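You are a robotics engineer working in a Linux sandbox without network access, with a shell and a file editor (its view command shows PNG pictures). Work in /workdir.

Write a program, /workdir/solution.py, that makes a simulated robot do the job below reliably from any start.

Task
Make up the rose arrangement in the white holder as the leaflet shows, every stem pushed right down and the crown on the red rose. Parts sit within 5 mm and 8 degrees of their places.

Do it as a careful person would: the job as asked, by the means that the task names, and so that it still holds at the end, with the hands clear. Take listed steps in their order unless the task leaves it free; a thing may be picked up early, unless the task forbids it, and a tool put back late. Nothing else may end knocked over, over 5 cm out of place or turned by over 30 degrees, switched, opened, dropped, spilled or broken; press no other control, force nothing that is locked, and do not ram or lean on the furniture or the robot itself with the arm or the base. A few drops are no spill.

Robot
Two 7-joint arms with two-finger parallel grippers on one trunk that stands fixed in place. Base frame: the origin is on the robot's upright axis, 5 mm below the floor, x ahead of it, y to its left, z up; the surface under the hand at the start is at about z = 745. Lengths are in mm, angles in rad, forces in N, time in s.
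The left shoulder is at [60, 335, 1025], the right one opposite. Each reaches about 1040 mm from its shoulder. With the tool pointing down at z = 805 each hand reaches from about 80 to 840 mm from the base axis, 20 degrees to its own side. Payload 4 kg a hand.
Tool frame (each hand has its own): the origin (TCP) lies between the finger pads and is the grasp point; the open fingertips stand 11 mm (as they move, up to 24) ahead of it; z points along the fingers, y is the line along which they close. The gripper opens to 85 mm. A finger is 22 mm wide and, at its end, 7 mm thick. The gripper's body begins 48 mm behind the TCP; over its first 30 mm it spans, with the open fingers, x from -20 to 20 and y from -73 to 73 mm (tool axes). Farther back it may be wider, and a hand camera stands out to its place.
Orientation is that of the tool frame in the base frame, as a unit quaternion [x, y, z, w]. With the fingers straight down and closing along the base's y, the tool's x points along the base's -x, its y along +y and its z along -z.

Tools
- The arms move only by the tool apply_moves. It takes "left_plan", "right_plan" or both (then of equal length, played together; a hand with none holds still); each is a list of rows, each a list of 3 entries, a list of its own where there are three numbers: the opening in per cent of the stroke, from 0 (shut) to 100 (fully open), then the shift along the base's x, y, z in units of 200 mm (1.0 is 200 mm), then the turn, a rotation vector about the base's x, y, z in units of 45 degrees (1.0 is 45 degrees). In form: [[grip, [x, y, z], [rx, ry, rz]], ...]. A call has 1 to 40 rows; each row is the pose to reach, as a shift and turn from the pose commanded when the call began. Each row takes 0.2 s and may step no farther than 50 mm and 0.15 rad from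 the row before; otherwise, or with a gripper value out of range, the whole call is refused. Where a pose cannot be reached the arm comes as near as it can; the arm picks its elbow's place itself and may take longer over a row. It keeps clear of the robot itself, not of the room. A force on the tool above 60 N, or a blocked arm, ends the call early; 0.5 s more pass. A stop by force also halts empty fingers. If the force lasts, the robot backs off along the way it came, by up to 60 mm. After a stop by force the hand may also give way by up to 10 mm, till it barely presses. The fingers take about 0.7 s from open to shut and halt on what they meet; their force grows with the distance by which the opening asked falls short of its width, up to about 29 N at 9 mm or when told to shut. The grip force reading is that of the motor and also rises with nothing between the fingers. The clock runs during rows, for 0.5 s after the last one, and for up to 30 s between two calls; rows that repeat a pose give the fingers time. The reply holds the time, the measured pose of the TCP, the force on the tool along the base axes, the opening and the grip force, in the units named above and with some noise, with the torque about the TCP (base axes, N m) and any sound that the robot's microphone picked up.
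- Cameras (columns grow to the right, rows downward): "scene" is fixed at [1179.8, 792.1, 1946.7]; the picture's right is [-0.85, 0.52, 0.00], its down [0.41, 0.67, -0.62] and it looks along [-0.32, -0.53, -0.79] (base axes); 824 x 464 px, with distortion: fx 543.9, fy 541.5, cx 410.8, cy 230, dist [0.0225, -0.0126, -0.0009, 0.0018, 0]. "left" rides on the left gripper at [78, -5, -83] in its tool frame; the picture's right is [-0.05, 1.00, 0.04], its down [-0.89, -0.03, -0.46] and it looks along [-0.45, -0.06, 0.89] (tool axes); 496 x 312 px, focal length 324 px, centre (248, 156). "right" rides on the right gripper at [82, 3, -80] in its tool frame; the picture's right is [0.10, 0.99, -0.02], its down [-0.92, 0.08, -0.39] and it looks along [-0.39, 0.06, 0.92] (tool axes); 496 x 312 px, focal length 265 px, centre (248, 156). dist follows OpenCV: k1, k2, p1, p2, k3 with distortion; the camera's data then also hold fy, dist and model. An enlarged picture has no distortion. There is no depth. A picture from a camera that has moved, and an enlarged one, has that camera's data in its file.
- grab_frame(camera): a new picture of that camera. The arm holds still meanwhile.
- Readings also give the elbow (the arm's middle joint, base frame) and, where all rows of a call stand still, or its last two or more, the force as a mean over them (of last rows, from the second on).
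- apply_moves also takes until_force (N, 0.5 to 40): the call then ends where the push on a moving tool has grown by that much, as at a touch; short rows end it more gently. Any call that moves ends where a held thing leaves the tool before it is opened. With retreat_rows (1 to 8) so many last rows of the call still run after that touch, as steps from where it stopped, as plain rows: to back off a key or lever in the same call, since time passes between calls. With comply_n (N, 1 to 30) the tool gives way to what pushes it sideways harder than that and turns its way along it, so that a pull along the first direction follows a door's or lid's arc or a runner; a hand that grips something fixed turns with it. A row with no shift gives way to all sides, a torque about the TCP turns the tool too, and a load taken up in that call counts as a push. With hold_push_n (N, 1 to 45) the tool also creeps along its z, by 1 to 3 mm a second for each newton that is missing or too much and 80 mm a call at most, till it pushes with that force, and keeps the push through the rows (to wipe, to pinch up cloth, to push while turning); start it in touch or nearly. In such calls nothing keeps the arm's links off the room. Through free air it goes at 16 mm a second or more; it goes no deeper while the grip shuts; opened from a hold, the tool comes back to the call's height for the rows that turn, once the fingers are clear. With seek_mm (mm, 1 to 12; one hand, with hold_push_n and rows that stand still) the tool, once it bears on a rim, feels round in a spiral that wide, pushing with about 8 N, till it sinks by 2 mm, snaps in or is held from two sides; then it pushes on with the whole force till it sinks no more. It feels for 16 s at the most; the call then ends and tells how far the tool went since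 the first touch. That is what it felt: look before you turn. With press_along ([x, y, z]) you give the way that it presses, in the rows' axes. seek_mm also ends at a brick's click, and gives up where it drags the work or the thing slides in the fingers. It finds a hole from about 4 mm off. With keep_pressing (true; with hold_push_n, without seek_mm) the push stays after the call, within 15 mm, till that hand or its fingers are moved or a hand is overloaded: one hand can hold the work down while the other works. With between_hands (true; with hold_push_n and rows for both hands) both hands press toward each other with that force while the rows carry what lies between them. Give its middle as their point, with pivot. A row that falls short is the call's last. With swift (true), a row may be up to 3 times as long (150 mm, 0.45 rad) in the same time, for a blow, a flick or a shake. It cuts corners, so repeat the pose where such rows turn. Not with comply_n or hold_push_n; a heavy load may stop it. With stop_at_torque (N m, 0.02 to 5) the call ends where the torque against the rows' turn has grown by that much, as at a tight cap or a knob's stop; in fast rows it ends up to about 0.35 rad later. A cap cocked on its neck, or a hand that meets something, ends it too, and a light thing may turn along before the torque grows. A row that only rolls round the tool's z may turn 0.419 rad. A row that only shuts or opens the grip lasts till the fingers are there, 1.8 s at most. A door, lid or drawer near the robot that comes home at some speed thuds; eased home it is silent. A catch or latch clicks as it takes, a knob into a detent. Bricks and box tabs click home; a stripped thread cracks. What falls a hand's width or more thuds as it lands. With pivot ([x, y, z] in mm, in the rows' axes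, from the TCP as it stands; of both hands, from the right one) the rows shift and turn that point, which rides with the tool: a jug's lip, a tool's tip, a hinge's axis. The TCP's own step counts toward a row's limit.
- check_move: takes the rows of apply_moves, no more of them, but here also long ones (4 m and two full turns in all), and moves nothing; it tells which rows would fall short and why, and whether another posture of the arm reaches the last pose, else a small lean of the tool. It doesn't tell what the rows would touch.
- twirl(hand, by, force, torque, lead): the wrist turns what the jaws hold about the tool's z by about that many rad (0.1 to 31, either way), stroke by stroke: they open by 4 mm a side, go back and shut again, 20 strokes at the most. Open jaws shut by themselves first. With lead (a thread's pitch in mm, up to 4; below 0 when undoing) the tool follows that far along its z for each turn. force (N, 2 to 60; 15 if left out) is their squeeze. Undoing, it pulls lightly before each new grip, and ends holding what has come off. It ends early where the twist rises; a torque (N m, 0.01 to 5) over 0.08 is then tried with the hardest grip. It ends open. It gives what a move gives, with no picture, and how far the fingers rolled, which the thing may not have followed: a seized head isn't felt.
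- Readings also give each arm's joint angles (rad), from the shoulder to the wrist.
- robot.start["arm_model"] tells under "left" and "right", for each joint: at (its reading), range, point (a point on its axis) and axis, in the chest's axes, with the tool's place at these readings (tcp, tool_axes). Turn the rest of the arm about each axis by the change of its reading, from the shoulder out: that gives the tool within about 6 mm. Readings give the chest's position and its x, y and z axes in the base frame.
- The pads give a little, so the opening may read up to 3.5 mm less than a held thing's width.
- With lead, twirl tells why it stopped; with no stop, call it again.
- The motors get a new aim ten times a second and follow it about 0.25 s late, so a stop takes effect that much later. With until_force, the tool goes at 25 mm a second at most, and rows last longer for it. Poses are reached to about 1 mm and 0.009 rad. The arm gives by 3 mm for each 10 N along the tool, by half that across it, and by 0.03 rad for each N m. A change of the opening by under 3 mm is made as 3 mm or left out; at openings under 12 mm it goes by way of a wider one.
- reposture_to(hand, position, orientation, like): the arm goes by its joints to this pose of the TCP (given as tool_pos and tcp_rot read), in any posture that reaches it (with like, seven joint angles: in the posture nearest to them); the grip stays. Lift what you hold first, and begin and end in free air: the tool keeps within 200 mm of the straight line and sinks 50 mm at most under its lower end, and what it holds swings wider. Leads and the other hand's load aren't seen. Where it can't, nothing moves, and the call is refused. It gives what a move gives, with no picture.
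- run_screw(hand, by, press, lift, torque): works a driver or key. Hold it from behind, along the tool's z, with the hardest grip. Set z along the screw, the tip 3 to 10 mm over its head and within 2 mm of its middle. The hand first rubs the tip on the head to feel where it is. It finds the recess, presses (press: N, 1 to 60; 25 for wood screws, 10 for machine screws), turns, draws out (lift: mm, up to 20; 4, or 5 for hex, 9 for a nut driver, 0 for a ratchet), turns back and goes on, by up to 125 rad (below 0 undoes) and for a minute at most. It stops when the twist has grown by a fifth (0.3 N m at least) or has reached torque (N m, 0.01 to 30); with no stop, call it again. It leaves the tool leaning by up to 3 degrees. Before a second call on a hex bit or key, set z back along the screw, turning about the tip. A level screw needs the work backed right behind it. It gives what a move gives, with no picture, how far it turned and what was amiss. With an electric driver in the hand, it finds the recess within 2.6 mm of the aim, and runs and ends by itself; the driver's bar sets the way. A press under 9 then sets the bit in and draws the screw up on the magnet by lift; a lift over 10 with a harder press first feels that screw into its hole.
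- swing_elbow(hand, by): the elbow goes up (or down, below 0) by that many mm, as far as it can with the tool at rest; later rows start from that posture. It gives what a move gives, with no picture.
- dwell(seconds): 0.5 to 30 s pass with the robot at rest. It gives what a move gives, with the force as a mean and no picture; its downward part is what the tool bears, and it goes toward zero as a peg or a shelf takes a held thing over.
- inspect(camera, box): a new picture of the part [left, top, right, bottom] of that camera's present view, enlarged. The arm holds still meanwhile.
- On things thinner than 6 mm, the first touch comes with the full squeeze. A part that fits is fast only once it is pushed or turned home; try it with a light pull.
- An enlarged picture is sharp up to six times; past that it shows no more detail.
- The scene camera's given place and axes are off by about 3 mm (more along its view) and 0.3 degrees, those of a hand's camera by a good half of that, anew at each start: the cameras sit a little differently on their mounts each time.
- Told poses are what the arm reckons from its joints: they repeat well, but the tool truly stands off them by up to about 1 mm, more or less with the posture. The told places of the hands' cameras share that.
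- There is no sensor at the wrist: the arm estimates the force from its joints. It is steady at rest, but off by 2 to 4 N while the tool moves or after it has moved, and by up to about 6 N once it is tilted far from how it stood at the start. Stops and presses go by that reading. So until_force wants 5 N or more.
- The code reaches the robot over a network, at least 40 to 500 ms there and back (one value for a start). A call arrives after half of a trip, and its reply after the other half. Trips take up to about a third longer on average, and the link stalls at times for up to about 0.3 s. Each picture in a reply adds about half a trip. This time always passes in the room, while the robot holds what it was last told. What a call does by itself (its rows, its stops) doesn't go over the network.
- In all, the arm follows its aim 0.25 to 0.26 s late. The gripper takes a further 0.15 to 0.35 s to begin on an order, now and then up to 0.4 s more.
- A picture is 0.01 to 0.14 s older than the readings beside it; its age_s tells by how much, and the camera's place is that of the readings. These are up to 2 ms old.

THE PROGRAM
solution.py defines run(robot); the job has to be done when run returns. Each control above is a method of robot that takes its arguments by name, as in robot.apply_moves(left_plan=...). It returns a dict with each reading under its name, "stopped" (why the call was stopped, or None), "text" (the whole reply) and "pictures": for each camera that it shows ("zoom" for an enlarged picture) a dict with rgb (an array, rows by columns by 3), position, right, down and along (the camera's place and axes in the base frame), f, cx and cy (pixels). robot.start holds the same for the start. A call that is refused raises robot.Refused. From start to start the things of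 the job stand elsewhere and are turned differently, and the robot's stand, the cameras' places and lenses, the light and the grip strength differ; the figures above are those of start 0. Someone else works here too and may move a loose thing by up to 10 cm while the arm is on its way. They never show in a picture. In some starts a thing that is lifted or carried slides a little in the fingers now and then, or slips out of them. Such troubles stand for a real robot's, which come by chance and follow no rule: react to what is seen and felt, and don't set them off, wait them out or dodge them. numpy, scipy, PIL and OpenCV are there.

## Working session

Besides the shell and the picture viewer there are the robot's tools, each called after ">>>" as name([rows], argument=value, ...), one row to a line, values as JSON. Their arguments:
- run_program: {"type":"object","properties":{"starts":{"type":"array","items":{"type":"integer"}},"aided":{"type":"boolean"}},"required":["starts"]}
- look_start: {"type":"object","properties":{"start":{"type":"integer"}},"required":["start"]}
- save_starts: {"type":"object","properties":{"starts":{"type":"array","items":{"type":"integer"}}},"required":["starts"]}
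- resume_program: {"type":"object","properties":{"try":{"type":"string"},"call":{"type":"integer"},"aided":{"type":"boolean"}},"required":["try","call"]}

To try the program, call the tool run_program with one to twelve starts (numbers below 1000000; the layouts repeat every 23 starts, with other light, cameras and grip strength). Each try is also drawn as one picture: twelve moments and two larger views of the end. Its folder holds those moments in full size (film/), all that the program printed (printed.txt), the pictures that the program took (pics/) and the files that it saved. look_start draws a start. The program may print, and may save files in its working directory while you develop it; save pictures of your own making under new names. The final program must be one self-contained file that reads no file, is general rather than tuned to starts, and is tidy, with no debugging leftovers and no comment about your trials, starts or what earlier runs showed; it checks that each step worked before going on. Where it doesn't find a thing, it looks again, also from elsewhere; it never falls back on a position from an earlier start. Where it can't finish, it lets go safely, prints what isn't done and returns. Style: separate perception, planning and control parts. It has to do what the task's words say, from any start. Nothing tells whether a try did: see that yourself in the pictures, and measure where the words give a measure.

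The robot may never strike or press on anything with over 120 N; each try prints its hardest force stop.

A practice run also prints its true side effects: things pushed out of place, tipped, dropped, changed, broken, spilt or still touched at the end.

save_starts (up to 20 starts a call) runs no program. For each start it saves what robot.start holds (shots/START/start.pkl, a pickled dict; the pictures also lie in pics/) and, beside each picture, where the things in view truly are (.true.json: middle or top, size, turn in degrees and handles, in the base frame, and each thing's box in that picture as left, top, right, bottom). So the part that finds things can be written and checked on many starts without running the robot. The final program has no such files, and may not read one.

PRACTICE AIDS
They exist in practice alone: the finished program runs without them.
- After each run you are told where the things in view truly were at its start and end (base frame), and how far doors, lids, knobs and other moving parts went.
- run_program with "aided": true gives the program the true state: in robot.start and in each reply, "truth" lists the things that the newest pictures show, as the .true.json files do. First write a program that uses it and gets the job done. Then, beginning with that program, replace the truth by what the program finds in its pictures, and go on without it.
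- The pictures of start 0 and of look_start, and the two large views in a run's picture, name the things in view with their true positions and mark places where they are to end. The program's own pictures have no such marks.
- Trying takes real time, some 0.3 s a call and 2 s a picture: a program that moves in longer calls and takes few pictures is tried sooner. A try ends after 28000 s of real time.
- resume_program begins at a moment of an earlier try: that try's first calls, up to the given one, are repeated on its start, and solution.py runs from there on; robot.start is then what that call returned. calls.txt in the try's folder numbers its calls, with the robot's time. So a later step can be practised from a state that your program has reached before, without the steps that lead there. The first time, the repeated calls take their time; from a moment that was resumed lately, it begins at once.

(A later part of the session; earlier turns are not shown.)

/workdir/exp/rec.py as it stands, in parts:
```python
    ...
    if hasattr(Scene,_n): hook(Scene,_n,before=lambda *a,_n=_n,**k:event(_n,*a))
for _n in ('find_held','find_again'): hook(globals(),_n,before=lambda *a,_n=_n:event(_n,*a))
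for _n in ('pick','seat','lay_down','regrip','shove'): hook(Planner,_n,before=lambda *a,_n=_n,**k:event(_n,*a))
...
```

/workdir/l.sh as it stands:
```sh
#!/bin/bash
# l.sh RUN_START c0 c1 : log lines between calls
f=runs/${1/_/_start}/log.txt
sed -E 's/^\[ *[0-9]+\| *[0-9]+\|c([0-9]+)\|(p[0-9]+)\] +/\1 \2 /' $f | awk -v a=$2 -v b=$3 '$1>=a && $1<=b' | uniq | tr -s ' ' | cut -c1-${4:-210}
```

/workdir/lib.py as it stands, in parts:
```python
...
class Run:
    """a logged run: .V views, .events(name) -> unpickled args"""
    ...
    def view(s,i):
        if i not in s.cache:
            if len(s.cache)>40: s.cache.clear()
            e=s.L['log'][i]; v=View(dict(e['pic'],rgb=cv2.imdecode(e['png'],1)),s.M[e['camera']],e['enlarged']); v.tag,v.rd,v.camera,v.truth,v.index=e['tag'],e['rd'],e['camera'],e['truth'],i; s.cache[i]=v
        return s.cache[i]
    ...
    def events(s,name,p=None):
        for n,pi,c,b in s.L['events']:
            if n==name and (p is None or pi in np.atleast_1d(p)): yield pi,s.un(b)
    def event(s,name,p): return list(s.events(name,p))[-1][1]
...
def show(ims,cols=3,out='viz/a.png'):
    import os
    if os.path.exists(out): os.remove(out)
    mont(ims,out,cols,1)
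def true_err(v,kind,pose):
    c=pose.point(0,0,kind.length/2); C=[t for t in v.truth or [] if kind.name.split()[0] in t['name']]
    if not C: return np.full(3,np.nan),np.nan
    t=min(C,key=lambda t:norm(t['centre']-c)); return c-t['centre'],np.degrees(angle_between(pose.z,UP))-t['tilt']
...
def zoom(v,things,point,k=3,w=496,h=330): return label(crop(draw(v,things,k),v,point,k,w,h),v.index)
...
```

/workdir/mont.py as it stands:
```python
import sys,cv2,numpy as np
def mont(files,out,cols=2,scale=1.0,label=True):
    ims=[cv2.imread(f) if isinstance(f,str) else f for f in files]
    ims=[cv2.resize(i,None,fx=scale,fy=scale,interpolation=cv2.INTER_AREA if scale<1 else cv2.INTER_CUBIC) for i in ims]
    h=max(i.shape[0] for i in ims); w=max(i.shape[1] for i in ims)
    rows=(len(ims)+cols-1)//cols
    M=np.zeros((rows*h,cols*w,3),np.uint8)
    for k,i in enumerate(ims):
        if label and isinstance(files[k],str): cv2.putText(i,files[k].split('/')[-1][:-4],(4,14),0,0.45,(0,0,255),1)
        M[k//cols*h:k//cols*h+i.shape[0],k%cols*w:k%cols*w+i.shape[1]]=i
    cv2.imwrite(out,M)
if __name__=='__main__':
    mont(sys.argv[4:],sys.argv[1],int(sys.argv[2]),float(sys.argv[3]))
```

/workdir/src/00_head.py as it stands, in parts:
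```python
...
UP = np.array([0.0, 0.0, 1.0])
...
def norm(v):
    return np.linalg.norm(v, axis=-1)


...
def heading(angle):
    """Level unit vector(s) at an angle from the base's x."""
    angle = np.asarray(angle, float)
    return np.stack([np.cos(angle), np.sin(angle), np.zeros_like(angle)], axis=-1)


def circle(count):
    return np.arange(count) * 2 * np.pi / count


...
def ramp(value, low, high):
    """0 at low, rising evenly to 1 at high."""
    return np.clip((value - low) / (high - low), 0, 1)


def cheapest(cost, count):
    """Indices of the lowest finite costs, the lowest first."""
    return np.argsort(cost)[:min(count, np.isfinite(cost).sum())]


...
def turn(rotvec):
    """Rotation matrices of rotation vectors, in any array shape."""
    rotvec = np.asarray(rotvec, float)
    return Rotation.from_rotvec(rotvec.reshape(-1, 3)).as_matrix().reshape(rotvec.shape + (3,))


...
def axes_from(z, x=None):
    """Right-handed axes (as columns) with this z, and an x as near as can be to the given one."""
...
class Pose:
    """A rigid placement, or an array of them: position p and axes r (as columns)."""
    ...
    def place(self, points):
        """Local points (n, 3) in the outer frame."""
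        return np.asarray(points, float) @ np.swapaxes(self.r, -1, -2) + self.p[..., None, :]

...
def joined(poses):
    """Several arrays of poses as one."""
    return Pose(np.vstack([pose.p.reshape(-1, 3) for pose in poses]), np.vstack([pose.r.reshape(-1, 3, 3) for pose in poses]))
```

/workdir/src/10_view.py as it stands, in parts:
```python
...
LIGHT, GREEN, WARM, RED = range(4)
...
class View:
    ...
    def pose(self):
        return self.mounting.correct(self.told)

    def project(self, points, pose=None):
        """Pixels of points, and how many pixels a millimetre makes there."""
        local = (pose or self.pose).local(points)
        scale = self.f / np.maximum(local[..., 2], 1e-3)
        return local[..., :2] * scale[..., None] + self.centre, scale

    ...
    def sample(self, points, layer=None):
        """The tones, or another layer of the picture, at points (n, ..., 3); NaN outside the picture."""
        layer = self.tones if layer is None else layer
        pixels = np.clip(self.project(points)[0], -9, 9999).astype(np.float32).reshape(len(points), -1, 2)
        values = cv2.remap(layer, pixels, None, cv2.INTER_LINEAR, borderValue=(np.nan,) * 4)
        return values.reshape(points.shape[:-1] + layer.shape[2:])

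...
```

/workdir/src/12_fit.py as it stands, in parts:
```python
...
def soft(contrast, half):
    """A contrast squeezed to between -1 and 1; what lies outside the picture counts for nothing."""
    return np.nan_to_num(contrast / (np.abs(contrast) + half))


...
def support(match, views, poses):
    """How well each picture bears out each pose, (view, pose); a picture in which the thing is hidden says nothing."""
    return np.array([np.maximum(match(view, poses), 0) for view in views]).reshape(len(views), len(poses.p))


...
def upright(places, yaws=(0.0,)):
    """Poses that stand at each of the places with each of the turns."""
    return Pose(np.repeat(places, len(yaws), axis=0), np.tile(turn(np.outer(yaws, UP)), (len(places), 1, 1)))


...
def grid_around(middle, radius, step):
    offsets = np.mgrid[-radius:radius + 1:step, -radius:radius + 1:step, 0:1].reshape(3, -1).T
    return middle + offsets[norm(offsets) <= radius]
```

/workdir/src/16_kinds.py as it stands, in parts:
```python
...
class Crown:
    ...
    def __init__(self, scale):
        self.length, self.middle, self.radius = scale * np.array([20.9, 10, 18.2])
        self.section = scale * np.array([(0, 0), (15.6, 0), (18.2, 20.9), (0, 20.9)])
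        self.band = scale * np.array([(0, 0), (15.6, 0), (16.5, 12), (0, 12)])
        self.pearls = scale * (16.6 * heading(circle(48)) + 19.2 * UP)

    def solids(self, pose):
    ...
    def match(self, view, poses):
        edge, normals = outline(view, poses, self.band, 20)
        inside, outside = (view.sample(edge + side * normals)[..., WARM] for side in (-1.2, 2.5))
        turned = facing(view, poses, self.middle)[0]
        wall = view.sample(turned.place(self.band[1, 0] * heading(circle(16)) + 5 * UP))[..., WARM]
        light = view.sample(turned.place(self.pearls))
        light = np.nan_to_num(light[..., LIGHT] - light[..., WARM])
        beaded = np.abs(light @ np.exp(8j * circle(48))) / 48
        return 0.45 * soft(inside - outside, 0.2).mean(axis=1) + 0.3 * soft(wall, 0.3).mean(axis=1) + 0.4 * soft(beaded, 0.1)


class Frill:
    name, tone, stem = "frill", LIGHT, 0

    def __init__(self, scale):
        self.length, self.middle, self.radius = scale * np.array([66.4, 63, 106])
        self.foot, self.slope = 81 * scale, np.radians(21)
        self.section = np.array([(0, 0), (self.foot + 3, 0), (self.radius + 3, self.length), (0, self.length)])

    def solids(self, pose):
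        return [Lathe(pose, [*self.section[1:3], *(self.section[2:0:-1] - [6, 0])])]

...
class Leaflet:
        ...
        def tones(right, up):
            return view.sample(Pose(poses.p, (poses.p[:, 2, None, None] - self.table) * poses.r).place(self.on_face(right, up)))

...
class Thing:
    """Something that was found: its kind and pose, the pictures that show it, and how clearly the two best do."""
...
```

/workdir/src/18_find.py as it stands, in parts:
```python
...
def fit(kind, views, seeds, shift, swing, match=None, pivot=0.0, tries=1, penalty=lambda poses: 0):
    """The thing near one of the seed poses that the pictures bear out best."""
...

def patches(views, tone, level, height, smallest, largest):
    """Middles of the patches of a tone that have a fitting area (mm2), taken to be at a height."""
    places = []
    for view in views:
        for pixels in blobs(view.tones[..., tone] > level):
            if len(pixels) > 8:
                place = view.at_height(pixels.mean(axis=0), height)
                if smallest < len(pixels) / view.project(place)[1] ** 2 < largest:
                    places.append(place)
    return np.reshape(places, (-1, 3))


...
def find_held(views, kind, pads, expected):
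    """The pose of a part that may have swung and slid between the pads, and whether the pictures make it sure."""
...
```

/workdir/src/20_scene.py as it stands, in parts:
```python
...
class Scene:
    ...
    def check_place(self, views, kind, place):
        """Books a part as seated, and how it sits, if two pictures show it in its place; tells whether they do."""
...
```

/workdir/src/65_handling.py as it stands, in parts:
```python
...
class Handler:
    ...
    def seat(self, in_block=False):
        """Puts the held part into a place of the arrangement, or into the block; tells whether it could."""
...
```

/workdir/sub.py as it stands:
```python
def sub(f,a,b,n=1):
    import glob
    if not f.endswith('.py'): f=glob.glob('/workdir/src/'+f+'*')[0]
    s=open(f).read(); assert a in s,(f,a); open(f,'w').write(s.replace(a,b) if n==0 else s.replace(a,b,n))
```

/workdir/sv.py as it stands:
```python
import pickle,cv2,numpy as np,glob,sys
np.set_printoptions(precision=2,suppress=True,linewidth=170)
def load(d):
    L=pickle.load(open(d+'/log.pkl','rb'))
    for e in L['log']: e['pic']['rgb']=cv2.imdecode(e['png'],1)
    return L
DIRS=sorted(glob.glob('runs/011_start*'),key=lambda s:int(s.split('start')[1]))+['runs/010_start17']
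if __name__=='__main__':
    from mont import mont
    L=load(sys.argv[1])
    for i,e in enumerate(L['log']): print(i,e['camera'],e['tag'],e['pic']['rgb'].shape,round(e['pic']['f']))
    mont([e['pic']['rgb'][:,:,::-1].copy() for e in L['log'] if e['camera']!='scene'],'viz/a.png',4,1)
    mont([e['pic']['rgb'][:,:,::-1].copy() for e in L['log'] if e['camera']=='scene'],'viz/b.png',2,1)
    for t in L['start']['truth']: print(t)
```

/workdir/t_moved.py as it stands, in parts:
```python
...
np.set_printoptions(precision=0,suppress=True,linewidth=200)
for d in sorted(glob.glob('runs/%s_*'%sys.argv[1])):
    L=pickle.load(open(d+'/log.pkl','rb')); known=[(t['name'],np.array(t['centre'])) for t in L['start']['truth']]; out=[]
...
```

```bash
cd /workdir && ./l.sh 018_55 665 745 150 | head -30; ./l.sh 018_56 300 440 170 | head -48
```

```text
665 p144 push left 0.2 F [-1.5 0.1 0.2] w 5.3
670 p146 holder True [712.3 60.9 838.1] 4.6 ([712.0, 61.0], -115.0)
670 p146 CHECK butterfly 8 True but^(658,24,914 t1|71/30) flaws 1.7 2.9 1.6 ERR [0.2 2. 0.4] tilt 1.3/0 yaw 1 | seat ERR [-1. 0.7 -1.3] tilt 0.0/0 yaw
670 p146 PICK left cro(727,291,746 t0|64/44) cost 3.2 lean -19 w53 direct True
676 p147 again cro(727,291,746 t0|69/69) 0.70 moved [0. 0.2 0. ] ERR [ 0.7 -0.5 0.5] tilt 0.0/0
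680 p147 shut 36.9
681 p147 seat ('crown', 1.2)
685 p149 held 2 True tip moved [ 1.1 -0.3 -0.4] swung 3.7 ERR [ 0.4 -1. 1.1] tilt 3.8/0
685 p149 seat None
685 p149 LAY [799.2 243.5 763.2]
691 p149 stop stopped in row 14 (left hand): the force on the tool changed by as much as was asked; the commanded pose now lies on the row's line, as 
692 p149 shut 36.9
692 p149 push left 4.9 F [-0.1 2.1 2.1] w 36.9
721 p156 stock True 7 lea(888,-239,997 t0|77/65) blo(501,-213,735 t0|61/54) cro(801,240,746 t0|73/62)
721 p156 PICK left cro(801,240,746 t0|73/62) cost 3.2 lean -19 w53 direct True
729 p157 again cro(801,240,746 t0|73/70) 0.71 moved [0. 0. 0.] ERR [ 0.9 -0. 0.5] tilt 0.0/0
732 p157 push left 1.7 F [ 0.3 2.4 -0.3] w 53.6
733 p157 shut 36.3
734 p157 seat ('crown', 1.2)
739 p159 held 2 True tip moved [ 2.5 -0.6 -2.7] swung 0.7 ERR [2. 1.5 3.5] tilt 0.7/0
739 p159 seat None
739 p159 LAY [795.8 239.2 758.9]
303 p79 shut 46.4
304 p79 seat (1, 0)
309 p81 held 2 False 2.8/2.8 tip moved [0.4 1. 0.3] swung 2.0 ERR [-0.2 0.7 -0.1] tilt 2.2/2
312 p82 held 3 True 0.8/0.7 tip moved [0.6 0.9 0. ] swung 1.6 ERR [ 0.6 0.1 -0.2] tilt 1.8/2
314 p82 seat (1, 0)
320 p84 holder True [548.4 424.2 841.2] 18.5 ([548.0, 424.0], 18.0)
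325 p84 shut 46.1
325 p84 push left 3.6 F [-1.7 -1. 4.5] w 46.1
332 p86 holder True [548.3 424.4 841.2] 18.2 ([548.0, 424.0], 18.0)
332 p86 CHECK cream rose 1 True cre^(598,442,864 t1|95/87) flaws 0.1 2.3 0.0 ERR [ 0.1 -0.1 -1.4] tilt 1.9/3 | seat ERR [ 1.7 -0.4 -1.5] tilt 0.0/3
332 p86 PICK left red(486,80,799 t89|74/73) cost 12.2 lean 95 w56 direct False
338 p87 again red(486,79,798 t91|74/72) 0.54 moved [-0.1 -0.3 -1.3] ERR [ 1.9 -0.2 -0.7] tilt 91.2/90
342 p87 shut 44.8
343 p87 LAY [639.5 604.4 774.2]
350 p87 push left 1.7 F [-2.3 -1.2 3.8] w 44.8
369 p94 stock True 7 lea(904,268,984 t0|67/62) blo(463,159,737 t0|77/70) red(639,603,760 t89|77/77) cro(347,397,748 t0|67/66) but^(571,218,864 t2|63/58) but^(546,80,863 t
369 p94 PICK left red(639,603,760 t89|77/77) cost 0.2 lean 25 w59 direct True
375 p95 again red(639,603,760 t89|82/82) 0.82 moved [ 0.3 -0.1 0.4] ERR [ 0.4 0.4 -0.6] tilt 89.6/90
379 p95 shut 44.8
380 p95 seat (0, 0)
386 p97 held 2 False 3.0/2.9 tip moved [ 0.5 -0.2 -0.1] swung 0.3 ERR [ 0.9 -0.1 0. ] tilt 0.3/1
389 p98 held 3 True 0.9/0.3 tip moved [ 1.1 -0.3 -0.5] swung 0.7 ERR [ 0.8 -0.1 0.2] tilt 0.7/1
391 p98 seat (0, 0)
397 p100 holder True [548.3 424.4 841.2] 18.2 ([548.0, 424.0], 18.0)
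402 p100 shut 44.8
402 p100 push left 4.5 F [-2.3 0.2 2.1] w 44.8
409 p102 holder True [548.3 424.4 841.2] 18.2 ([548.0, 424.0], 18.0)
409 p102 CHECK red rose 0 True red^(547,419,896 t2|83/80) flaws 5.9 4.6 0.0 ERR [ 0.1 -0.6 4.2] tilt 2.7/4 | seat ERR [ 0.3 2.4 -1.7] tilt 0.0/4
409 p102 PRESS [547.8 418.7 952.5]
410 p102 shut 0.0
416 p102 push left 4.2 F [-2.7 1.7 2.5] w 0.0
420 p104 holder True [548.3 424.4 841.2] 18.2 ([548.0, 424.0], 18.0)
420 p104 CHECK red rose 0 True red^(548,420,895 t2|83/78) flaws 4.8 4.3 0.0 ERR [ 0.3 -0.4 4.2] tilt 2.6/4 | seat ERR [ 0.3 2.4 -0.7] tilt 0.0/4
420 p104 PRESS [548.2 419. 951.5]
421 p104 shut 0.0
427 p104 push left 4.1 F [-1.2 0. 2.5] w 0.0
431 p106 holder True [548.3 424.4 841.2] 18.2 ([548.0, 424.0], 18.0)
431 p106 CHECK red rose 0 True red^(548,419,895 t2|83/79) flaws 5.1 4.5 0.0 ERR [ 0.2 -0.5 4.4] tilt 2.6/4 | seat ERR [ 0.3 2.4 -0.7] tilt 0.0/4
431 p106 PRESS [548. 418.8 951.7]
432 p106 shut 0.0
438 p106 push left 4.2 F [-0.7 0.8 4.6] w 0.0
```

```bash
cd /workdir && cat t_check.py; cat t_held.py; cat > a.py <<'EOF'
from lib import *
R=Run('018_56'); sc,V,k,p=R.event('check_place',102); sc.check_place(V,k,p); t=sc.seated[p]
t2=Thing(k,sc.seat(p))
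ims=[zoom(v,[t],t.middle,3) for v in V]
R=Run('018_55')
for pi in (149,159):
    V,k,pads,e=R.event('find_held',pi); q=find_held(V,k,pads,e)[0]; t=Thing(k,q); ims+=[zoom(v,[t],t.middle,2) for v in V]
show(ims,2)
EOF
python3 a.py
```

```text
from lib import *
np.set_printoptions(precision=1,suppress=True,linewidth=200)
def aabb(k,p):
    P=p.place(np.vstack([np.insert(k.WING,1,0,axis=1)*k.length/134.5*[s,1,1] for s in (1,-1)]+[2.3*heading(circle(8))])); return (P.min(0)+P.max(0))/2
E=[]
for r in sys.argv[1:]:
    R=Run(r); o=[]
    for p,(s,V,kind,place) in R.events('check_place'):
        if kind.name!='butterfly': continue
        kind=Butterfly(s.holder.scale); t=fit_standing(V,kind,s.seat(place),True); c=aabb(kind,t.pose)
        T=min([x for v in V for x in v.truth if 'butterfly' in x['name']],key=lambda x:norm(x['centre']-c))
        y=np.degrees(wrap(bearing(t.pose.x)-np.radians(T['yaw']),np.pi)); E.append([*(c-T['centre']),y,np.degrees(angle_between(t.pose.z,UP))-T['tilt']])
        o.append('%s y%.0f t%.1f/%d m%d/%d'%(c-T['centre'],y,np.degrees(angle_between(t.pose.z,UP)),T['tilt'],100*t.best,100*t.second))
    print(r,' | '.join(o))
print(np.mean(E,axis=0),np.std(E,axis=0))
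from lib import *
ims=[]
for a in sys.argv[1:]:
    d,*P=a.split(':'); R=Run(d)
    for p,(V,tr,k,pads,ex) in R.events('find_held',[int(x) for x in P] or None):
        t=time.time(); pose,sure=find_held(V,tr,k,pads,ex); e,dt=true_err(V[0],k,pose)
        s=''
        if k.stem:
            m=measure_stem(V,tr,k,pose,lambda q:pads.local(q.point(*ex.local(pads.p)))); T=[trace_stem(v,k,pose) for v in V]; s='%.1f/%.1f '%(m[1],np.degrees(m[2]))+str([(len(a),len(b)) for a,b in T])
        print(d,p,k.name,len(V),sure,s,'err',e.round(1),'%.1f'%dt,'swung %.1f'%np.degrees(angle_between(pose.z,ex.z)),'%.1fs'%(time.time()-t))
        if P:
            for j,v in enumerate(V):
                im=draw(v,[Thing(k,pose)])
                if k.stem: dots(im,v,T[j][0],(0,255,255)); dots(im,v,T[j][1],(255,255,255),2)
                ims.append(label(fitw(im),v.index))
if ims: show(ims)
```

View /workdir/viz/a.png

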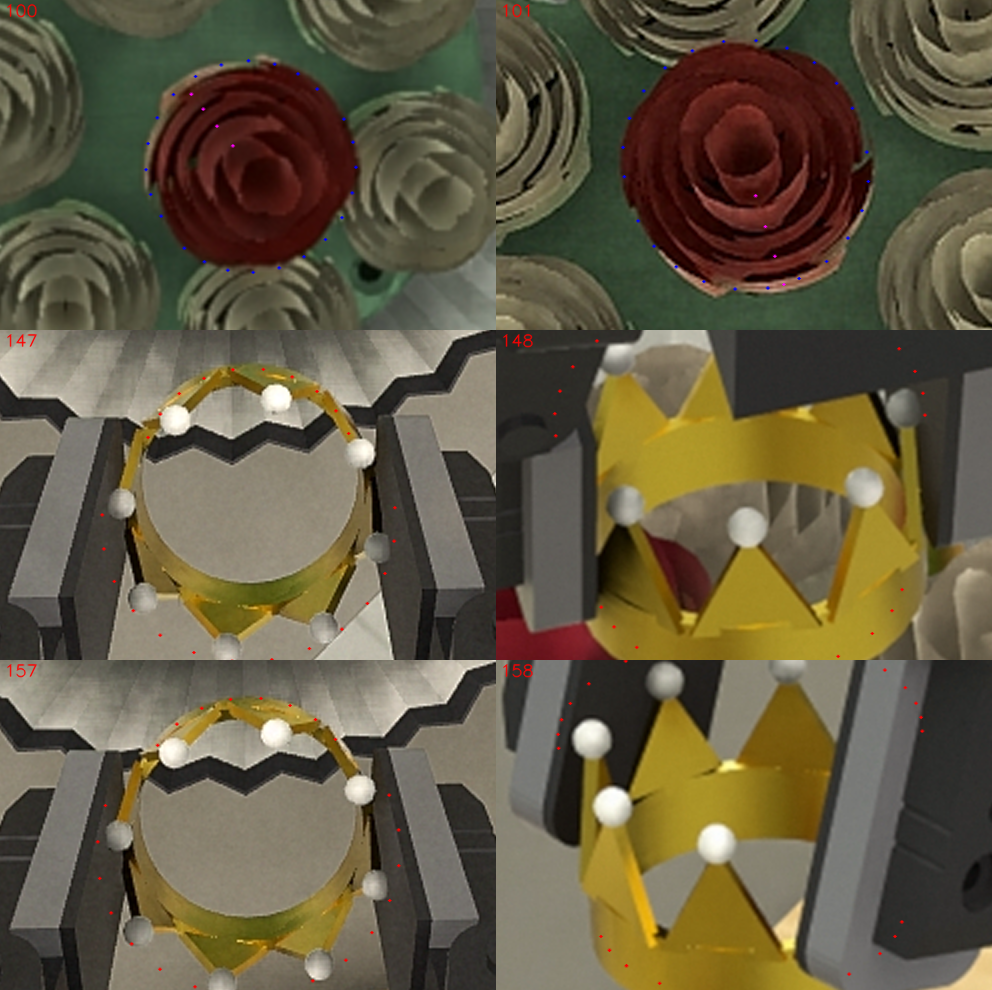

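```bash
cd /workdir && cat > tr.py <<'EOF'
"""tr.py RUN c0 c1: true state of seated things, whenever it changes"""
from lib import *
R=Run(sys.argv[1]); last=None
for c in R.L['calls']:
    if not int(sys.argv[2])<=c['c']<=int(sys.argv[3]) or not c['truth']: continue
    T=c['truth']; H=[t for t in T if 'holder' in t['name']]
    if not H: continue
    h=np.array(H[0]['centre']); s='h(%d,%d y%d) '%(*h[:2],H[0]['yaw'])
    for t in T:
        d=np.array(t['centre'])-h
        if any(w in t['name'] for w in (sys.argv[4:] or ('red','butterfly','crown'))) and norm(d[:2])<90 and d[2]<150: s+='%s(%d,%d,%d t%d) '%(t['name'].replace('little ','')[:3],*d,t['tilt'])
    if s!=last: print(c['c'],'/'.join([x for x in c['by'] if x not in('through','_swing')][:3]),s)
    last=s
EOF
python3 tr.py 018_55 975 1040 | head -50; python3 tr.py 018_56 395 600 | head -60;  python3 -c "
from lib import *
R=Run('018_56'); print(R.L['end'][-1]); print(R.L['calls'][-3]['rd'])"
```

```text
975 travel/_travel/travel h(712,61 y-115) red(1,2,66 t3) but(-6,66,76 t0) but(61,-30,76 t1) but(-54,-39,77 t0) 
1004 line/_insert/seat h(712,61 y-115) red(1,2,66 t3) but(-6,66,76 t0) but(61,-30,76 t1) but(-54,-39,77 t0) cro(1,5,144 t2) 
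1005 line/_insert/seat h(712,61 y-115) red(1,2,66 t3) but(-6,66,76 t0) but(61,-30,76 t1) but(-54,-39,77 t0) cro(1,5,143 t2) 
1007 push/_insert/seat h(712,61 y-115) red(1,1,66 t3) but(-6,66,76 t0) but(61,-30,76 t1) but(-54,-39,77 t1) cro(1,5,122 t2) 
1008 _release/_insert/seat h(712,61 y-115) red(0,-1,66 t1) but(-6,66,76 t0) but(61,-30,76 t1) but(-54,-39,77 t1) cro(-1,-2,122 t2) 
1009 grip/let_go/_release h(712,61 y-115) red(-2,0,66 t2) but(-6,66,76 t0) but(61,-30,76 t1) but(-54,-39,77 t1) cro(-5,-2,121 t2) 
1021 grip/_grasp/straighten h(712,61 y-115) red(-2,0,66 t2) but(-6,66,76 t0) but(61,-30,76 t1) but(-54,-39,77 t1) cro(-5,-1,121 t2) 
1022 _release/straighten/_check h(712,61 y-115) red(-1,0,66 t1) but(-6,66,76 t0) but(61,-30,76 t1) but(-54,-39,77 t1) cro(-1,-1,123 t5) 
1023 grip/let_go/_release h(712,61 y-115) red(-1,-2,66 t1) but(-6,66,76 t0) but(61,-30,76 t1) but(-54,-39,77 t1) cro(-1,-3,121 t1) 
395 push/travel/_travel h(548,424 y18) red(-1,1,127 t1) 
398 line/_insert/seat h(548,424 y18) red(0,1,118 t0) 
399 line/_insert/seat h(548,424 y18) red(0,1,116 t0) 
401 push/_insert/seat h(548,424 y18) red(0,1,67 t0) 
403 grip/let_go/_release h(548,424 y18) red(0,-2,67 t4) 
415 push/press/_check h(548,424 y18) red(0,-2,66 t4) 
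426 push/press/_check h(548,424 y18) red(1,-2,66 t4) 
427 line/push/press h(548,424 y18) red(0,-2,66 t4) 
439 line/press/_check h(548,424 y18) red(0,-2,67 t4) 
459 push/travel/_travel h(548,424 y18) red(0,-2,67 t4) but(68,-13,138 t0) 
462 line/_insert/seat h(548,424 y18) red(0,-2,67 t4) but(68,-13,127 t0) 
463 line/_insert/seat h(548,424 y18) red(0,-2,67 t4) but(67,-13,126 t0) 
465 push/_insert/seat h(548,424 y18) red(0,-2,67 t4) but(67,-14,77 t1) 
496 push/travel/_travel h(548,424 y18) red(0,-2,67 t4) but(67,-14,77 t1) but(-45,-51,139 t0) 
499 line/_insert/seat h(548,424 y18) red(0,-2,67 t4) but(67,-14,77 t1) but(-44,-50,129 t0) 
500 line/_insert/seat h(548,424 y18) red(0,-2,67 t4) but(67,-14,77 t1) but(-44,-51,128 t1) 
502 push/_insert/seat h(548,424 y18) red(0,-2,67 t4) but(64,-13,77 t2) but(-44,-50,77 t0) 
503 grip/push/_insert h(548,424 y18) red(0,-2,67 t4) but(64,-13,77 t3) but(-44,-50,77 t0) 
504 grip/let_go/_release h(548,424 y18) red(0,-2,67 t4) but(64,-13,77 t3) but(-45,-51,77 t1) 
526 push/travel/_travel h(548,424 y18) red(0,-2,67 t4) but(64,-13,77 t3) but(-21,65,139 t0) but(-45,-51,77 t1) 
528 close_up/_insert/seat h(548,424 y18) red(0,-2,67 t4) but(64,-13,77 t3) but(-21,65,140 t0) but(-45,-51,77 t1) 
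529 line/_insert/seat h(548,424 y18) red(0,-2,67 t4) but(64,-13,77 t3) but(-21,65,130 t0) but(-45,-51,77 t1) 
530 line/_insert/seat h(548,424 y18) red(0,-2,67 t4) but(64,-13,77 t3) but(-21,65,127 t0) but(-45,-51,77 t1) 
532 push/_insert/seat h(548,424 y18) red(0,-2,66 t4) but(64,-13,77 t3) but(-21,65,77 t1) but(-43,-50,78 t1) 
533 line/push/_insert h(548,424 y18) red(0,-2,66 t4) but(64,-13,77 t3) but(-21,65,77 t1) but(-44,-49,77 t0) 
534 grip/let_go/_release h(548,424 y18) red(0,-2,67 t4) but(64,-13,77 t3) but(-20,66,77 t1) but(-44,-49,77 t0) 
567 line/_insert/seat h(548,424 y18) red(0,-2,67 t4) but(64,-13,77 t3) but(-20,66,77 t1) but(-44,-49,77 t0) cro(-1,-2,147 t7) 
569 push/_insert/seat h(548,424 y18) red(0,-1,66 t3) but(64,-13,77 t3) but(-20,65,77 t1) but(-44,-49,77 t0) cro(0,-2,126 t7) 
570 line/push/_insert h(548,424 y18) red(0,-2,66 t3) but(64,-13,77 t3) but(-20,65,77 t1) but(-44,-49,77 t0) cro(0,-2,126 t7) 
571 _release/_insert/seat h(548,424 y18) red(0,2,67 t1) but(64,-13,77 t3) but(-20,65,77 t1) but(-44,-49,77 t0) cro(1,5,126 t7) 
572 grip/let_go/_release h(548,424 y18) red(-1,-1,67 t2) but(64,-13,77 t3) but(-20,65,77 t1) but(-44,-49,77 t0) cro(-3,-2,123 t2) 
{'name': 'little crown', 'centre': [545.0, 422.0, 913.0], 'size': [38.0, 38.0, 22.0], 'yaw': -127.0, 'tilt': 2, 'foot_top_z': [901.0, 924.0]}
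{}
```

View /workdir/runs/018_start56/film.png

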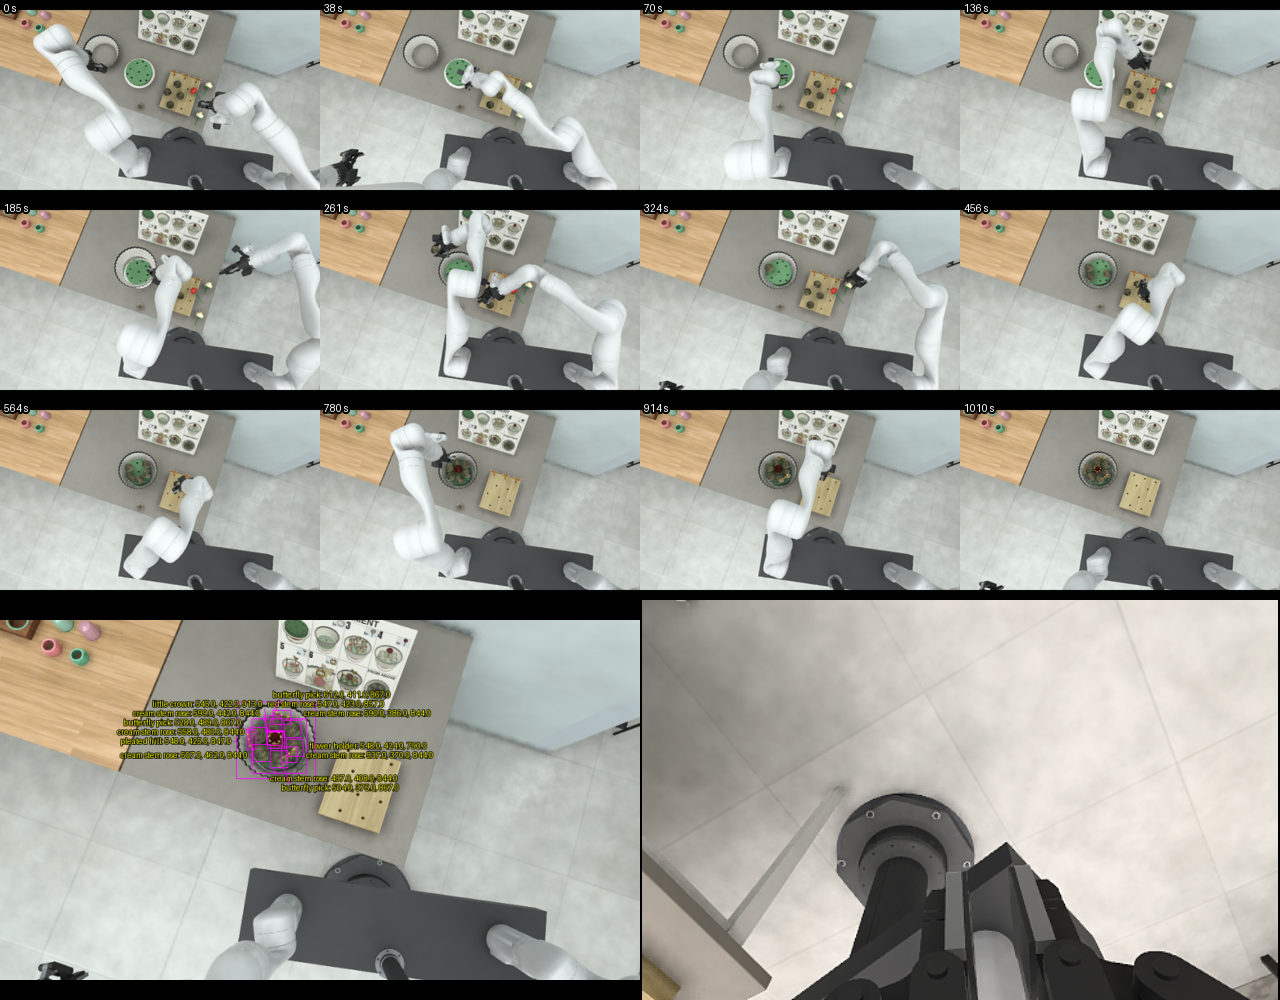

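```bash
cd /workdir && sed -n 1,200p src/10_view.py | grep -n "def sample" -A14; grep -n "tones = \|def tones" -A8 src/10_view.py | head -24; cat > a.py <<'EOF'
from lib import *
import glob
np.set_printoptions(precision=1,suppress=True,linewidth=200)
def pearl_match(self, view, poses, R=16.4, rho=1.82):
    s=self.length/20.9
    pearls = poses.place(s*(R*heading(circle(8))+19.05*UP))[:, :, None]
    ways = s*rho*heading(circle(10)) @ axes_from(view.pose.p - poses.p[0]).T
    total=0
    pale=np.nan_to_num(ramp(view.sample(pearls+0.5*ways)[...,WARM].mean(axis=2),0.3,0.12))
    for w in (0.2,0.45):
        step=view.sample(pearls+(1-w)*ways)-view.sample(pearls+(1+w)*ways)
        total=total+soft(np.abs(step).sum(axis=-1),0.2).mean(axis=2)
    return (pale*total).mean(axis=1)*0.7
def sharpen(k,V,pose,**kw):
    seeds=pose@upright(np.vstack([grid_around(z*UP,2,1) for z in (-2,0,2)]),circle(128)[:16])
    return fit(k,V,seeds,0.8,0.04,partial(pearl_match,k,**kw),k.length,tries=3)
if __name__=='__main__':
  for d in sorted(glob.glob('runs/01[48]_*')):
    R=Run(d); o=[]
    for p,a in R.events('find_held'):
        V,k,pads,e=a[0],*a[-3:]
        if k.name!='crown' or len(o)>1: continue
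        q=find_held(V,k,pads,e)[0]; t=sharpen(k,V[:1]*2+V[1:],q)
        o.append('H%d %s %.0f > %s %.0f m%d'%(p,*true_err(V[0],k,q),*true_err(V[0],k,t.pose),100*t.best))
    for p,(s,V,k,pl) in R.events('check_place'):
        if k.name!='crown' or len(o)>2: continue
        s.check_place(V,k,pl); q=s.seated[pl].pose; t=sharpen(k,V,q)
        o.append('C%d %s %.0f > %s %.0f m%d/%d'%(p,*true_err(V[0],k,q),*true_err(V[0],k,t.pose),100*t.best,100*t.second))
    print(d[-2:],' | '.join(o))
EOF
python3 a.py | head -20
```

```text
74:    def sample(self, points, layer=None):
75-        """The tones, or another layer of the picture, at points (n, ..., 3); NaN outside the picture."""
76-        layer = self.tones if layer is None else layer
77-        pixels = np.clip(self.project(points)[0], -9, 9999).astype(np.float32).reshape(len(points), -1, 2)
78-        values = cv2.remap(layer, pixels, None, cv2.INTER_LINEAR, borderValue=(np.nan,) * 4)
79-        return values.reshape(points.shape[:-1] + layer.shape[2:])
80-
81-    @cached_property
82-    def tones(self):
83-        """Log brightness and how green, warm (wood, gold) and red each pixel is, with the colour cast taken out."""
84-        light, tints = log_colours(self.rgb)
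85-        reddish, yellowish = np.moveaxis(tints - self.cast, 2, 0)
86-        red = np.maximum(reddish - np.maximum(yellowish, 0) - 0.1, 0)
87-        green = np.maximum(-reddish - np.maximum(-yellowish, 0), 0)
88-        warm = np.maximum(reddish + yellowish, 0) * ramp(red, 0.3, 0.1)
82:    def tones(self):
83-        """Log brightness and how green, warm (wood, gold) and red each pixel is, with the colour cast taken out."""
84-        light, tints = log_colours(self.rgb)
85-        reddish, yellowish = np.moveaxis(tints - self.cast, 2, 0)
86-        red = np.maximum(reddish - np.maximum(yellowish, 0) - 0.1, 0)
87-        green = np.maximum(-reddish - np.maximum(-yellowish, 0), 0)
88-        warm = np.maximum(reddish + yellowish, 0) * ramp(red, 0.3, 0.1)
89-        return np.dstack([light, green, warm, red]).astype(np.float32)
90-
--
93:        twin.tones = self.tones.copy()
94-        return twin
95-
96-    def erase(self, tone, points, radius):
97-        """Takes a tone out round points that have been accounted for."""
98-        mask = np.zeros(self.tones.shape[:2], np.uint8)
99-        for pixel, scale in zip(*self.project(points[self.shows(points, -20)])):
100-            cv2.circle(mask, (round(pixel[0]), round(pixel[1])), int(radius * scale) + 1, 1, -1)
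101-        self.tones[mask > 0, tone] = 0
46 H125 [0.4 0.7 0.8] 1 > [ 0.5 -0.6  1.2] 1 m93 | C129 [-0.4 -0.5  2.4] 4 > [-0.5  0.2  1.4] 1 m116/95
48 H140 [-0.2 -0.2 -3.1] 0 > [-2.1 -1.1 -2.2] 10 m63 | C144 [-0.2 -0.5  0.9] 3 > [-0.2 -0.1  2.3] 0 m110/106
49 H116 [-0.4 -1.7 -2. ] 2 > [0.3 0.5 0.7] 0 m86 | C120 [-0.8  0.1  2.1] 0 > [-0.3 -0.1  1.9] 0 m117/114 | C123 [-0.  -0.4  3.7] 1 > [-0.3 -0.7  1.9] 1 m117/112
51 H132 [0.3 0.1 1.6] 5 > [ 0.2 -0.2  2.2] 0 m106 | C136 [0.5 0.5 3.5] -1 > [ 0.1 -0.2  3.1] -0 m110/106 | C139 [ 0.3 -0.2  4.2] -0 > [ 0.3 -0.8  3.2] 0 m111/102
52 H125 [ 1.1  0.6 -3.2] 0 > [-0.1  0.  -5.6] 1 m72 | C129 [0.2 1.2 1. ] -3 > [0.  1.1 2.3] -1 m114/111
54 H131 [ 0.  -2.5 -1.6] 0 > [ 0.2 -0.8  1.4] 0 m86 | C135 [ 0.1 -2.  -1.7] 3 > [ 0.3 -0.7  1.6] -0 m115/97
55 
56 
57 H109 [ 2.2 -1.   1.7] 2 > [ 0.9 -0.8  2. ] 2 m93 | C113 [ 1.1 -0.9  1.3] 1 > [ 1.1 -0.2  0.8] 0 m116/113
59 H122 [ 1.  -0.7 -3. ] 1 > [ 0.8 -0.7  0.8] 0 m100 | C126 [ 0.4  0.9 -2.5] 1 > [ 0.3 -0.5  1.2] 0 m115/106 | C129 [ 0.3  0.4 -3.2] 1 > [-1.2  3.  -5.5] 8 m113/49
60 H120 [-0.3 -1.6 -0.4] 3 > [-1.1 -0.5  1.1] 1 m92 | C124 [-0.1  1.1  0.3] -2 > [-1.   0.3  0.7] -0 m113/101 | C127 [-0.7  0.1 -0.5] -2 > [-0.6  0.   1. ] 0 m113/101
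67 H139 [ 0.3  0.9 -1.3] 3 > [-0.3  0.3  0.4] 1 m89 | C143 [0.1 0.2 0.4] 1 > [-0.1  0.6  1.5] 0 m109/94 | C146 [ 0.6 -0.8  1.9] 1 > [-0.2  0.1  1.5] 0 m107/94
55 H149 [ 0.5 -1.1  1.1] 4 > [ 0.4 -0.5  2. ] 0 m95 | H159 [2.  1.5 3.6] 1 > [0.1 0.4 2.4] 1 m101 | C211 [ 0.5 -0.3  2.3] 2 > [0.3 0.  2.1] 1 m116/100
56 H135 [-0.8 -3.2 -0. ] 11 > [-0.9 -5.7  1.6] 6 m58 | H136 [-0.3 -2.7 -1.4] 4 > [-0.2 -0.6  1.1] 2 m92 | C140 [0.8 0.3 1.7] -0 > [0.6 0.1 1.4] -0 m122/113
```

```bash
cd /workdir && cat > e.py <<'EOF'
from sub import sub
sub('16','''        self.pearls = scale * (16.6 * heading(circle(48)) + 19.2 * UP)
''','''        self.pearl_ring, self.pearl = scale * (16.4 * heading(circle(48)) + 20.4 * UP), scale * 1.82
''')
sub('16','turned.place(self.pearls)','turned.place(self.pearl_ring)')
sub('16','''0.4 * soft(beaded, 0.1)
''','''0.4 * soft(beaded, 0.1)

    def pearliness(self, view, near):
        """How much each pixel looks like the middle of a pearl: pale, with an edge all round."""
        size = self.pearl * view.project(near)[1]

        def moved(by):
            return cv2.warpAffine(view.tones, np.c_[np.eye(2), size * by[:2]], view.tones.shape[1::-1], borderMode=cv2.BORDER_REPLICATE)

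        edges = [soft(np.abs(moved((1 - width) * way) - moved((1 + width) * way)).sum(axis=-1), 0.2)
                 for way in heading(circle(10)) for width in (0.2, 0.45)]
        return 2 * np.mean(edges, axis=0) ** 3 * ramp(cv2.GaussianBlur(view.tones[..., WARM], (0, 0), size / 2.5), 0.35, 0.15)
''')
sub('18','''def patches(''','''def fit_pearls(views, kind, rough):
    """The crown near a rough pose, measured by its eight pearls."""
    layers = {view: kind.pearliness(view, rough.p) for view in views}

    def match(view, poses):
        return np.nan_to_num(view.sample(poses.place(kind.pearl_ring[::6]), layers[view])).mean(axis=1)

    tilts = turn(grid_around(np.zeros(3), 14, 7) / 100)
    shifts = upright(np.vstack([grid_around(height * UP, 5, 1.25) for height in range(-4, 5, 2)]), circle(80)[:10])
    seeds = (rough @ Pose(kind.length * (UP - tilt[:, 2]), tilt) @ shifts for tilt in tilts)
    seeds = joined([some[cheapest(-support(match, views, some).sum(axis=0), 1)] for some in seeds])
    return fit(kind, views, seeds, 0.7, 0.04, match, kind.length, 4, lambda poses: 0.003 * norm(poses.p - rough.p))


def patches(''')
EOF
python3 e.py; cat > t_crown.py <<'EOF'
from lib import *
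import glob
np.set_printoptions(precision=1,suppress=True,linewidth=200)
for d in sorted(glob.glob('runs/%s_*'%sys.argv[1])):
    R=Run(d); o=[]; t0=time.time()
    for p,(th,V) in R.events('find_again'):
        if th.kind.name!='crown' or th.stands or len(o)>2: continue
        k=Crown(th.kind.length/20.9); t=fit_pearls(V,k,th.pose); o.append('A%d %s %.0f m%d'%(p,*true_err(V[0],k,t.pose),100*t.best))
    n=len(o)
    for p,a in R.events('find_held'):
        V,k,pads,e=a[0],*a[-3:]
        if k.name!='crown' or len(o)>n: continue
        k=Crown(k.length/20.9); t=fit_pearls(V,k,e)
        o.append('H%d %s > %s %.0f m%d/%d'%(p,true_err(V[0],k,e)[0],*true_err(V[0],k,t.pose),100*t.best,100*t.second))
    for p,(s,V,k,pl) in R.events('check_place'):
        if k.name!='crown' or len(o)>n+2: continue
        k=Crown(k.length/20.9); q=fit(k, V, upright(grid_around(s.seat(pl).p, 8, 2)), [1.5,1.5,0], 0).pose; t=fit_pearls(V,k,q)
        o.append('C%d %s %.0f m%d/%d'%(p,*true_err(V[0],k,t.pose),100*t.best,100*t.second))
    print(d[-2:],' | '.join(o).replace('  ',' '),'%.0fs'%(time.time()-t0))
EOF
python3 t_crown.py '01[48]' | head -20
```

```text
46 A123 [-0.3 0.2 0.4] 0 m96 | H125 [ 1.1 0.8 -0.1] > [ 0.6 -0.3 -0.1] 1 m53/49 | C129 [-0.5 0.1 0. ] 1 m99/69 2s
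48 A138 [-1.1 0.5 2.1] 0 m73 | H140 [-0.2 1.4 -4. ] > [-0.3 -0.6 -0.2] -1 m72/32 | C144 [-0.5 -0.1 0.9] 1 m94/68 2s
49 A114 [-0.6 -1.2 0.9] 1 m91 | H116 [-0.1 0.1 0.1] > [-0.1 0.3 -0.2] 1 m48/36 | C120 [-0.5 0.1 0.6] 1 m103/97 | C123 [-0.3 -0.6 0.5] 0 m99/98 3s
51 A130 [-0.8 -0.3 2.2] 1 m89 | H132 [ 0. -0.2 1.3] > [ 0.3 -0.2 0.8] 1 m72/56 | C136 [ 0.1 -0.2 1.8] -0 m86/84 | C139 [ 0.4 -0.8 1.9] 1 m84/78 3s
52 A123 [0.3 1. 0.9] 0 m82 | H125 [ 0.1 0.8 -0.3] > [ 0.3 0.1 -0.4] 1 m68/38 | C129 [0.2 1. 0.9] -0 m102/85 3s
54 A129 [ 0.5 -0.2 0.5] 1 m80 | H131 [ 0.1 -0.2 -0.5] > [ 0.3 -1. -0.1] 0 m72/35 | C135 [ 0.4 -0.8 0.3] 0 m93/69 3s
55  1s
56  1s
57 A107 [0.5 0.1 0. ] 1 m91 | H109 [ 1.3 -0.2 -0.7] > [ 1.3 -0.5 -0.3] 3 m52/27 | C113 [ 1.2 -0.4 -0.6] 1 m109/88 2s
59 A112 [-0. -0.9 1.1] 0 m80 | A120 [-0.3 -1.3 0.3] 1 m84 | H122 [-0. -1.9 -0.3] > [ 0.9 -0.7 -0.3] 1 m71/53 | C126 [ 0.3 -0.7 -0.2] 0 m96/90 | C129 [ 0.5 -0.2 0.3] 1 m99/81 3s
60 A118 [-1.1 -0.4 -0.3] 0 m59 | A140 [ 72.3 462.3 -162.6] 8 m11 | A141 [ 69.  460.8 -159.3] 3 m11 | H120 [-1.4 -1.3 -1. ] > [-0.9 -0.7 -0.4] 1 m68/43 | C124 [-0.9 0.2 -0.6] -0 m103/62 | C127 [-0.7 -0.1 -0.5] 1 m102/63 3s
67 A137 [ 0.3 -0.3 1.3] 3 m89 | H139 [-0.2 -0.2 0. ] > [-0.5 0.3 -1.1] 1 m59/45 | C143 [-0.2 0.5 0. ] -0 m82/67 | C146 [-0.4 0.  0. ] -0 m75/68 3s
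55 A147 [ 1.2 -0.1 1.4] 3 m99 | A157 [0.6 0.7 1.5] 1 m99 | A167 [1.3 0.2 1.8] 2 m98 | H149 [ 0.1 -0.8 0.4] > [ 0.3 -0.8 0.6] 1 m56/51 | C211 [ 0.6 -0.  0.6] 1 m98/75 | C214 [0.8 0.4 0.9] 1 m98/74 4s
56 A133 [ 0.7 -0.4 0.3] 2 m91 | H135 [-0.3 -0.5 -0.5] > [ 0. -0.2 -0.7] 2 m47/5 | C140 [ 0.6 0.1 -0.3] -0 m124/87 3s
```

```bash
cd /workdir && cat > st.py <<'EOF'
import re,glob,sys,numpy as np,collections
np.set_printoptions(precision=1,suppress=True,linewidth=200)
D=collections.defaultdict(list)
for f in sorted(glob.glob('runs/%s_*/log.txt'%sys.argv[1])):
    left=None; seen=set()
    for l in open(f):
        m=re.search(r'push left ([\d.]+)',l)
        if m: left=float(m[1])
        m=re.search(r'CHECK (\w+) (?:rose )?(\w+) True.*flaws (\S+) (\S+) (\S+) ERR \[(.*?)\] tilt (\S+)/(\d+)(?: yaw (\S+))? \| seat ERR \[(.*?)\] tilt \S+(?: yaw (\S+))?',l)
        if m and m[2] not in seen:
            seen.add(m[2]); D[m[1]].append([left,*map(float,m[6].split()),*map(float,m[10].split()),float(m[8]),float(m[9] or 0),float(m[11] or 0)])
print('left, fit err xyz, seat err xyz, tilt, yaw fit err, true yaw')
for k,v in D.items(): v=np.array(v); v=v[np.abs(v[:,1:7]).max(1)<30]; print(k,len(v),v.mean(0),'\n   sd',v.std(0),'max',np.abs(v).max(0))
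EOF
python3 st.py '01[48]'; sed -n 1,32p src/14_holder.py
```

```text
left, fit err xyz, seat err xyz, tilt, yaw fit err, true yaw
frill 14 [ 3.1  0.5 -0.3 -1.7 -0.2  0.  -0.1  0.   0.   0. ] 
   sd [0.6 0.7 0.5 1.2 1.1 1.  0.8 0.  0.  0. ] max [3.9 1.5 1.7 4.9 1.8 1.8 1.9 0.  0.  0. ]
cream 81 [ 3.5  0.1 -0.1 -0.1  0.1 -0.  -0.8  1.9  0.   0. ] 
   sd [1.5 0.7 0.6 0.9 1.1 1.1 0.7 1.4 0.  0. ] max [9.7 1.5 1.8 3.  2.5 2.7 1.8 4.  0.  0. ]
red 13 [ 3.9 -0.4  0.   1.2  0.5 -0.2 -0.9  2.5  0.   0. ] 
   sd [0.6 0.7 0.6 1.3 1.3 1.7 0.7 1.  0.  0. ] max [4.9 1.8 1.  4.2 3.1 2.4 2.1 4.  0.  0. ]
butterfly 38 [ 4.3  0.3  0.1 -0.5  0.5  0.1 -1.   1.6 -0.2  0.3] 
   sd [1.4 1.3 1.4 1.2 2.2 2.4 0.7 1.3 1.4 1.4] max [10.6  3.1  3.9  3.2  6.   6.2  2.4  5.   7.   4. ]
crown 12 [ 2.   0.1  0.1  0.3  2.  -1.1 -1.5  1.8  0.   0. ] 
   sd [2.  0.6 1.  1.8 2.2 2.7 0.8 1.2 0.  0. ] max [7.6 1.3 2.4 3.5 5.3 5.1 2.5 4.  0.  0. ]


# ---------------------------------------------------------------- Perception: the holder and the cameras' errors

class Holder:
    """The holder, by the middle of its foam's top. All things of the set are of one scale with it."""

    HEIGHT, DISH, FOAM, DEPTH, CHAMFER = 99.4, 71.0, 75.0, 43.3, 2.5
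    CENTRE, RING, OUTER = [0], [1, 2, 3, 4, 5, 6], [7, 8, 9]
    RADII = np.array([0] + [53.0] * 6 + [65.3] * 3)
    ANGLES = np.radians([0, 0, 60, 120, 180, 240, 300, 90, 210, 330])

    def __init__(self, top):
        self.top, self.yaw, self.scale = top, 0.0, 1.0

    table = property(lambda self: self.top[2] - self.HEIGHT * self.scale)
    holes = property(lambda self: self.top + self.scale * self.RADII[:, None] * heading(self.ANGLES + self.yaw))

    def solids(self):
        foot = Pose([*self.top[:2], self.table], np.eye(3))
        sections = ([(0, 0), (76, 0), (76, 8), (0, 14)], [(0, 10), (50, 10), (68, 58), (0, 58)],
                    [(0, 56), (78, 56), (90, 69), (90, 73), (0, 73)], [(0, 70), (77, 70), (76, 99.4), (0, 99.4)])
        return [Lathe(foot, self.scale * np.array(section)) for section in sections]


def find_foam(views):
    """Places where a picture shows a green patch as large as the foam, the likeliest first."""
    found = []
    for view in views:
        for pixels in blobs(view.tones[..., GREEN] > 0.15):
            if len(pixels) > 200:
                points = view.at_height(pixels, USUAL_TABLE + Holder.HEIGHT - 8)
```

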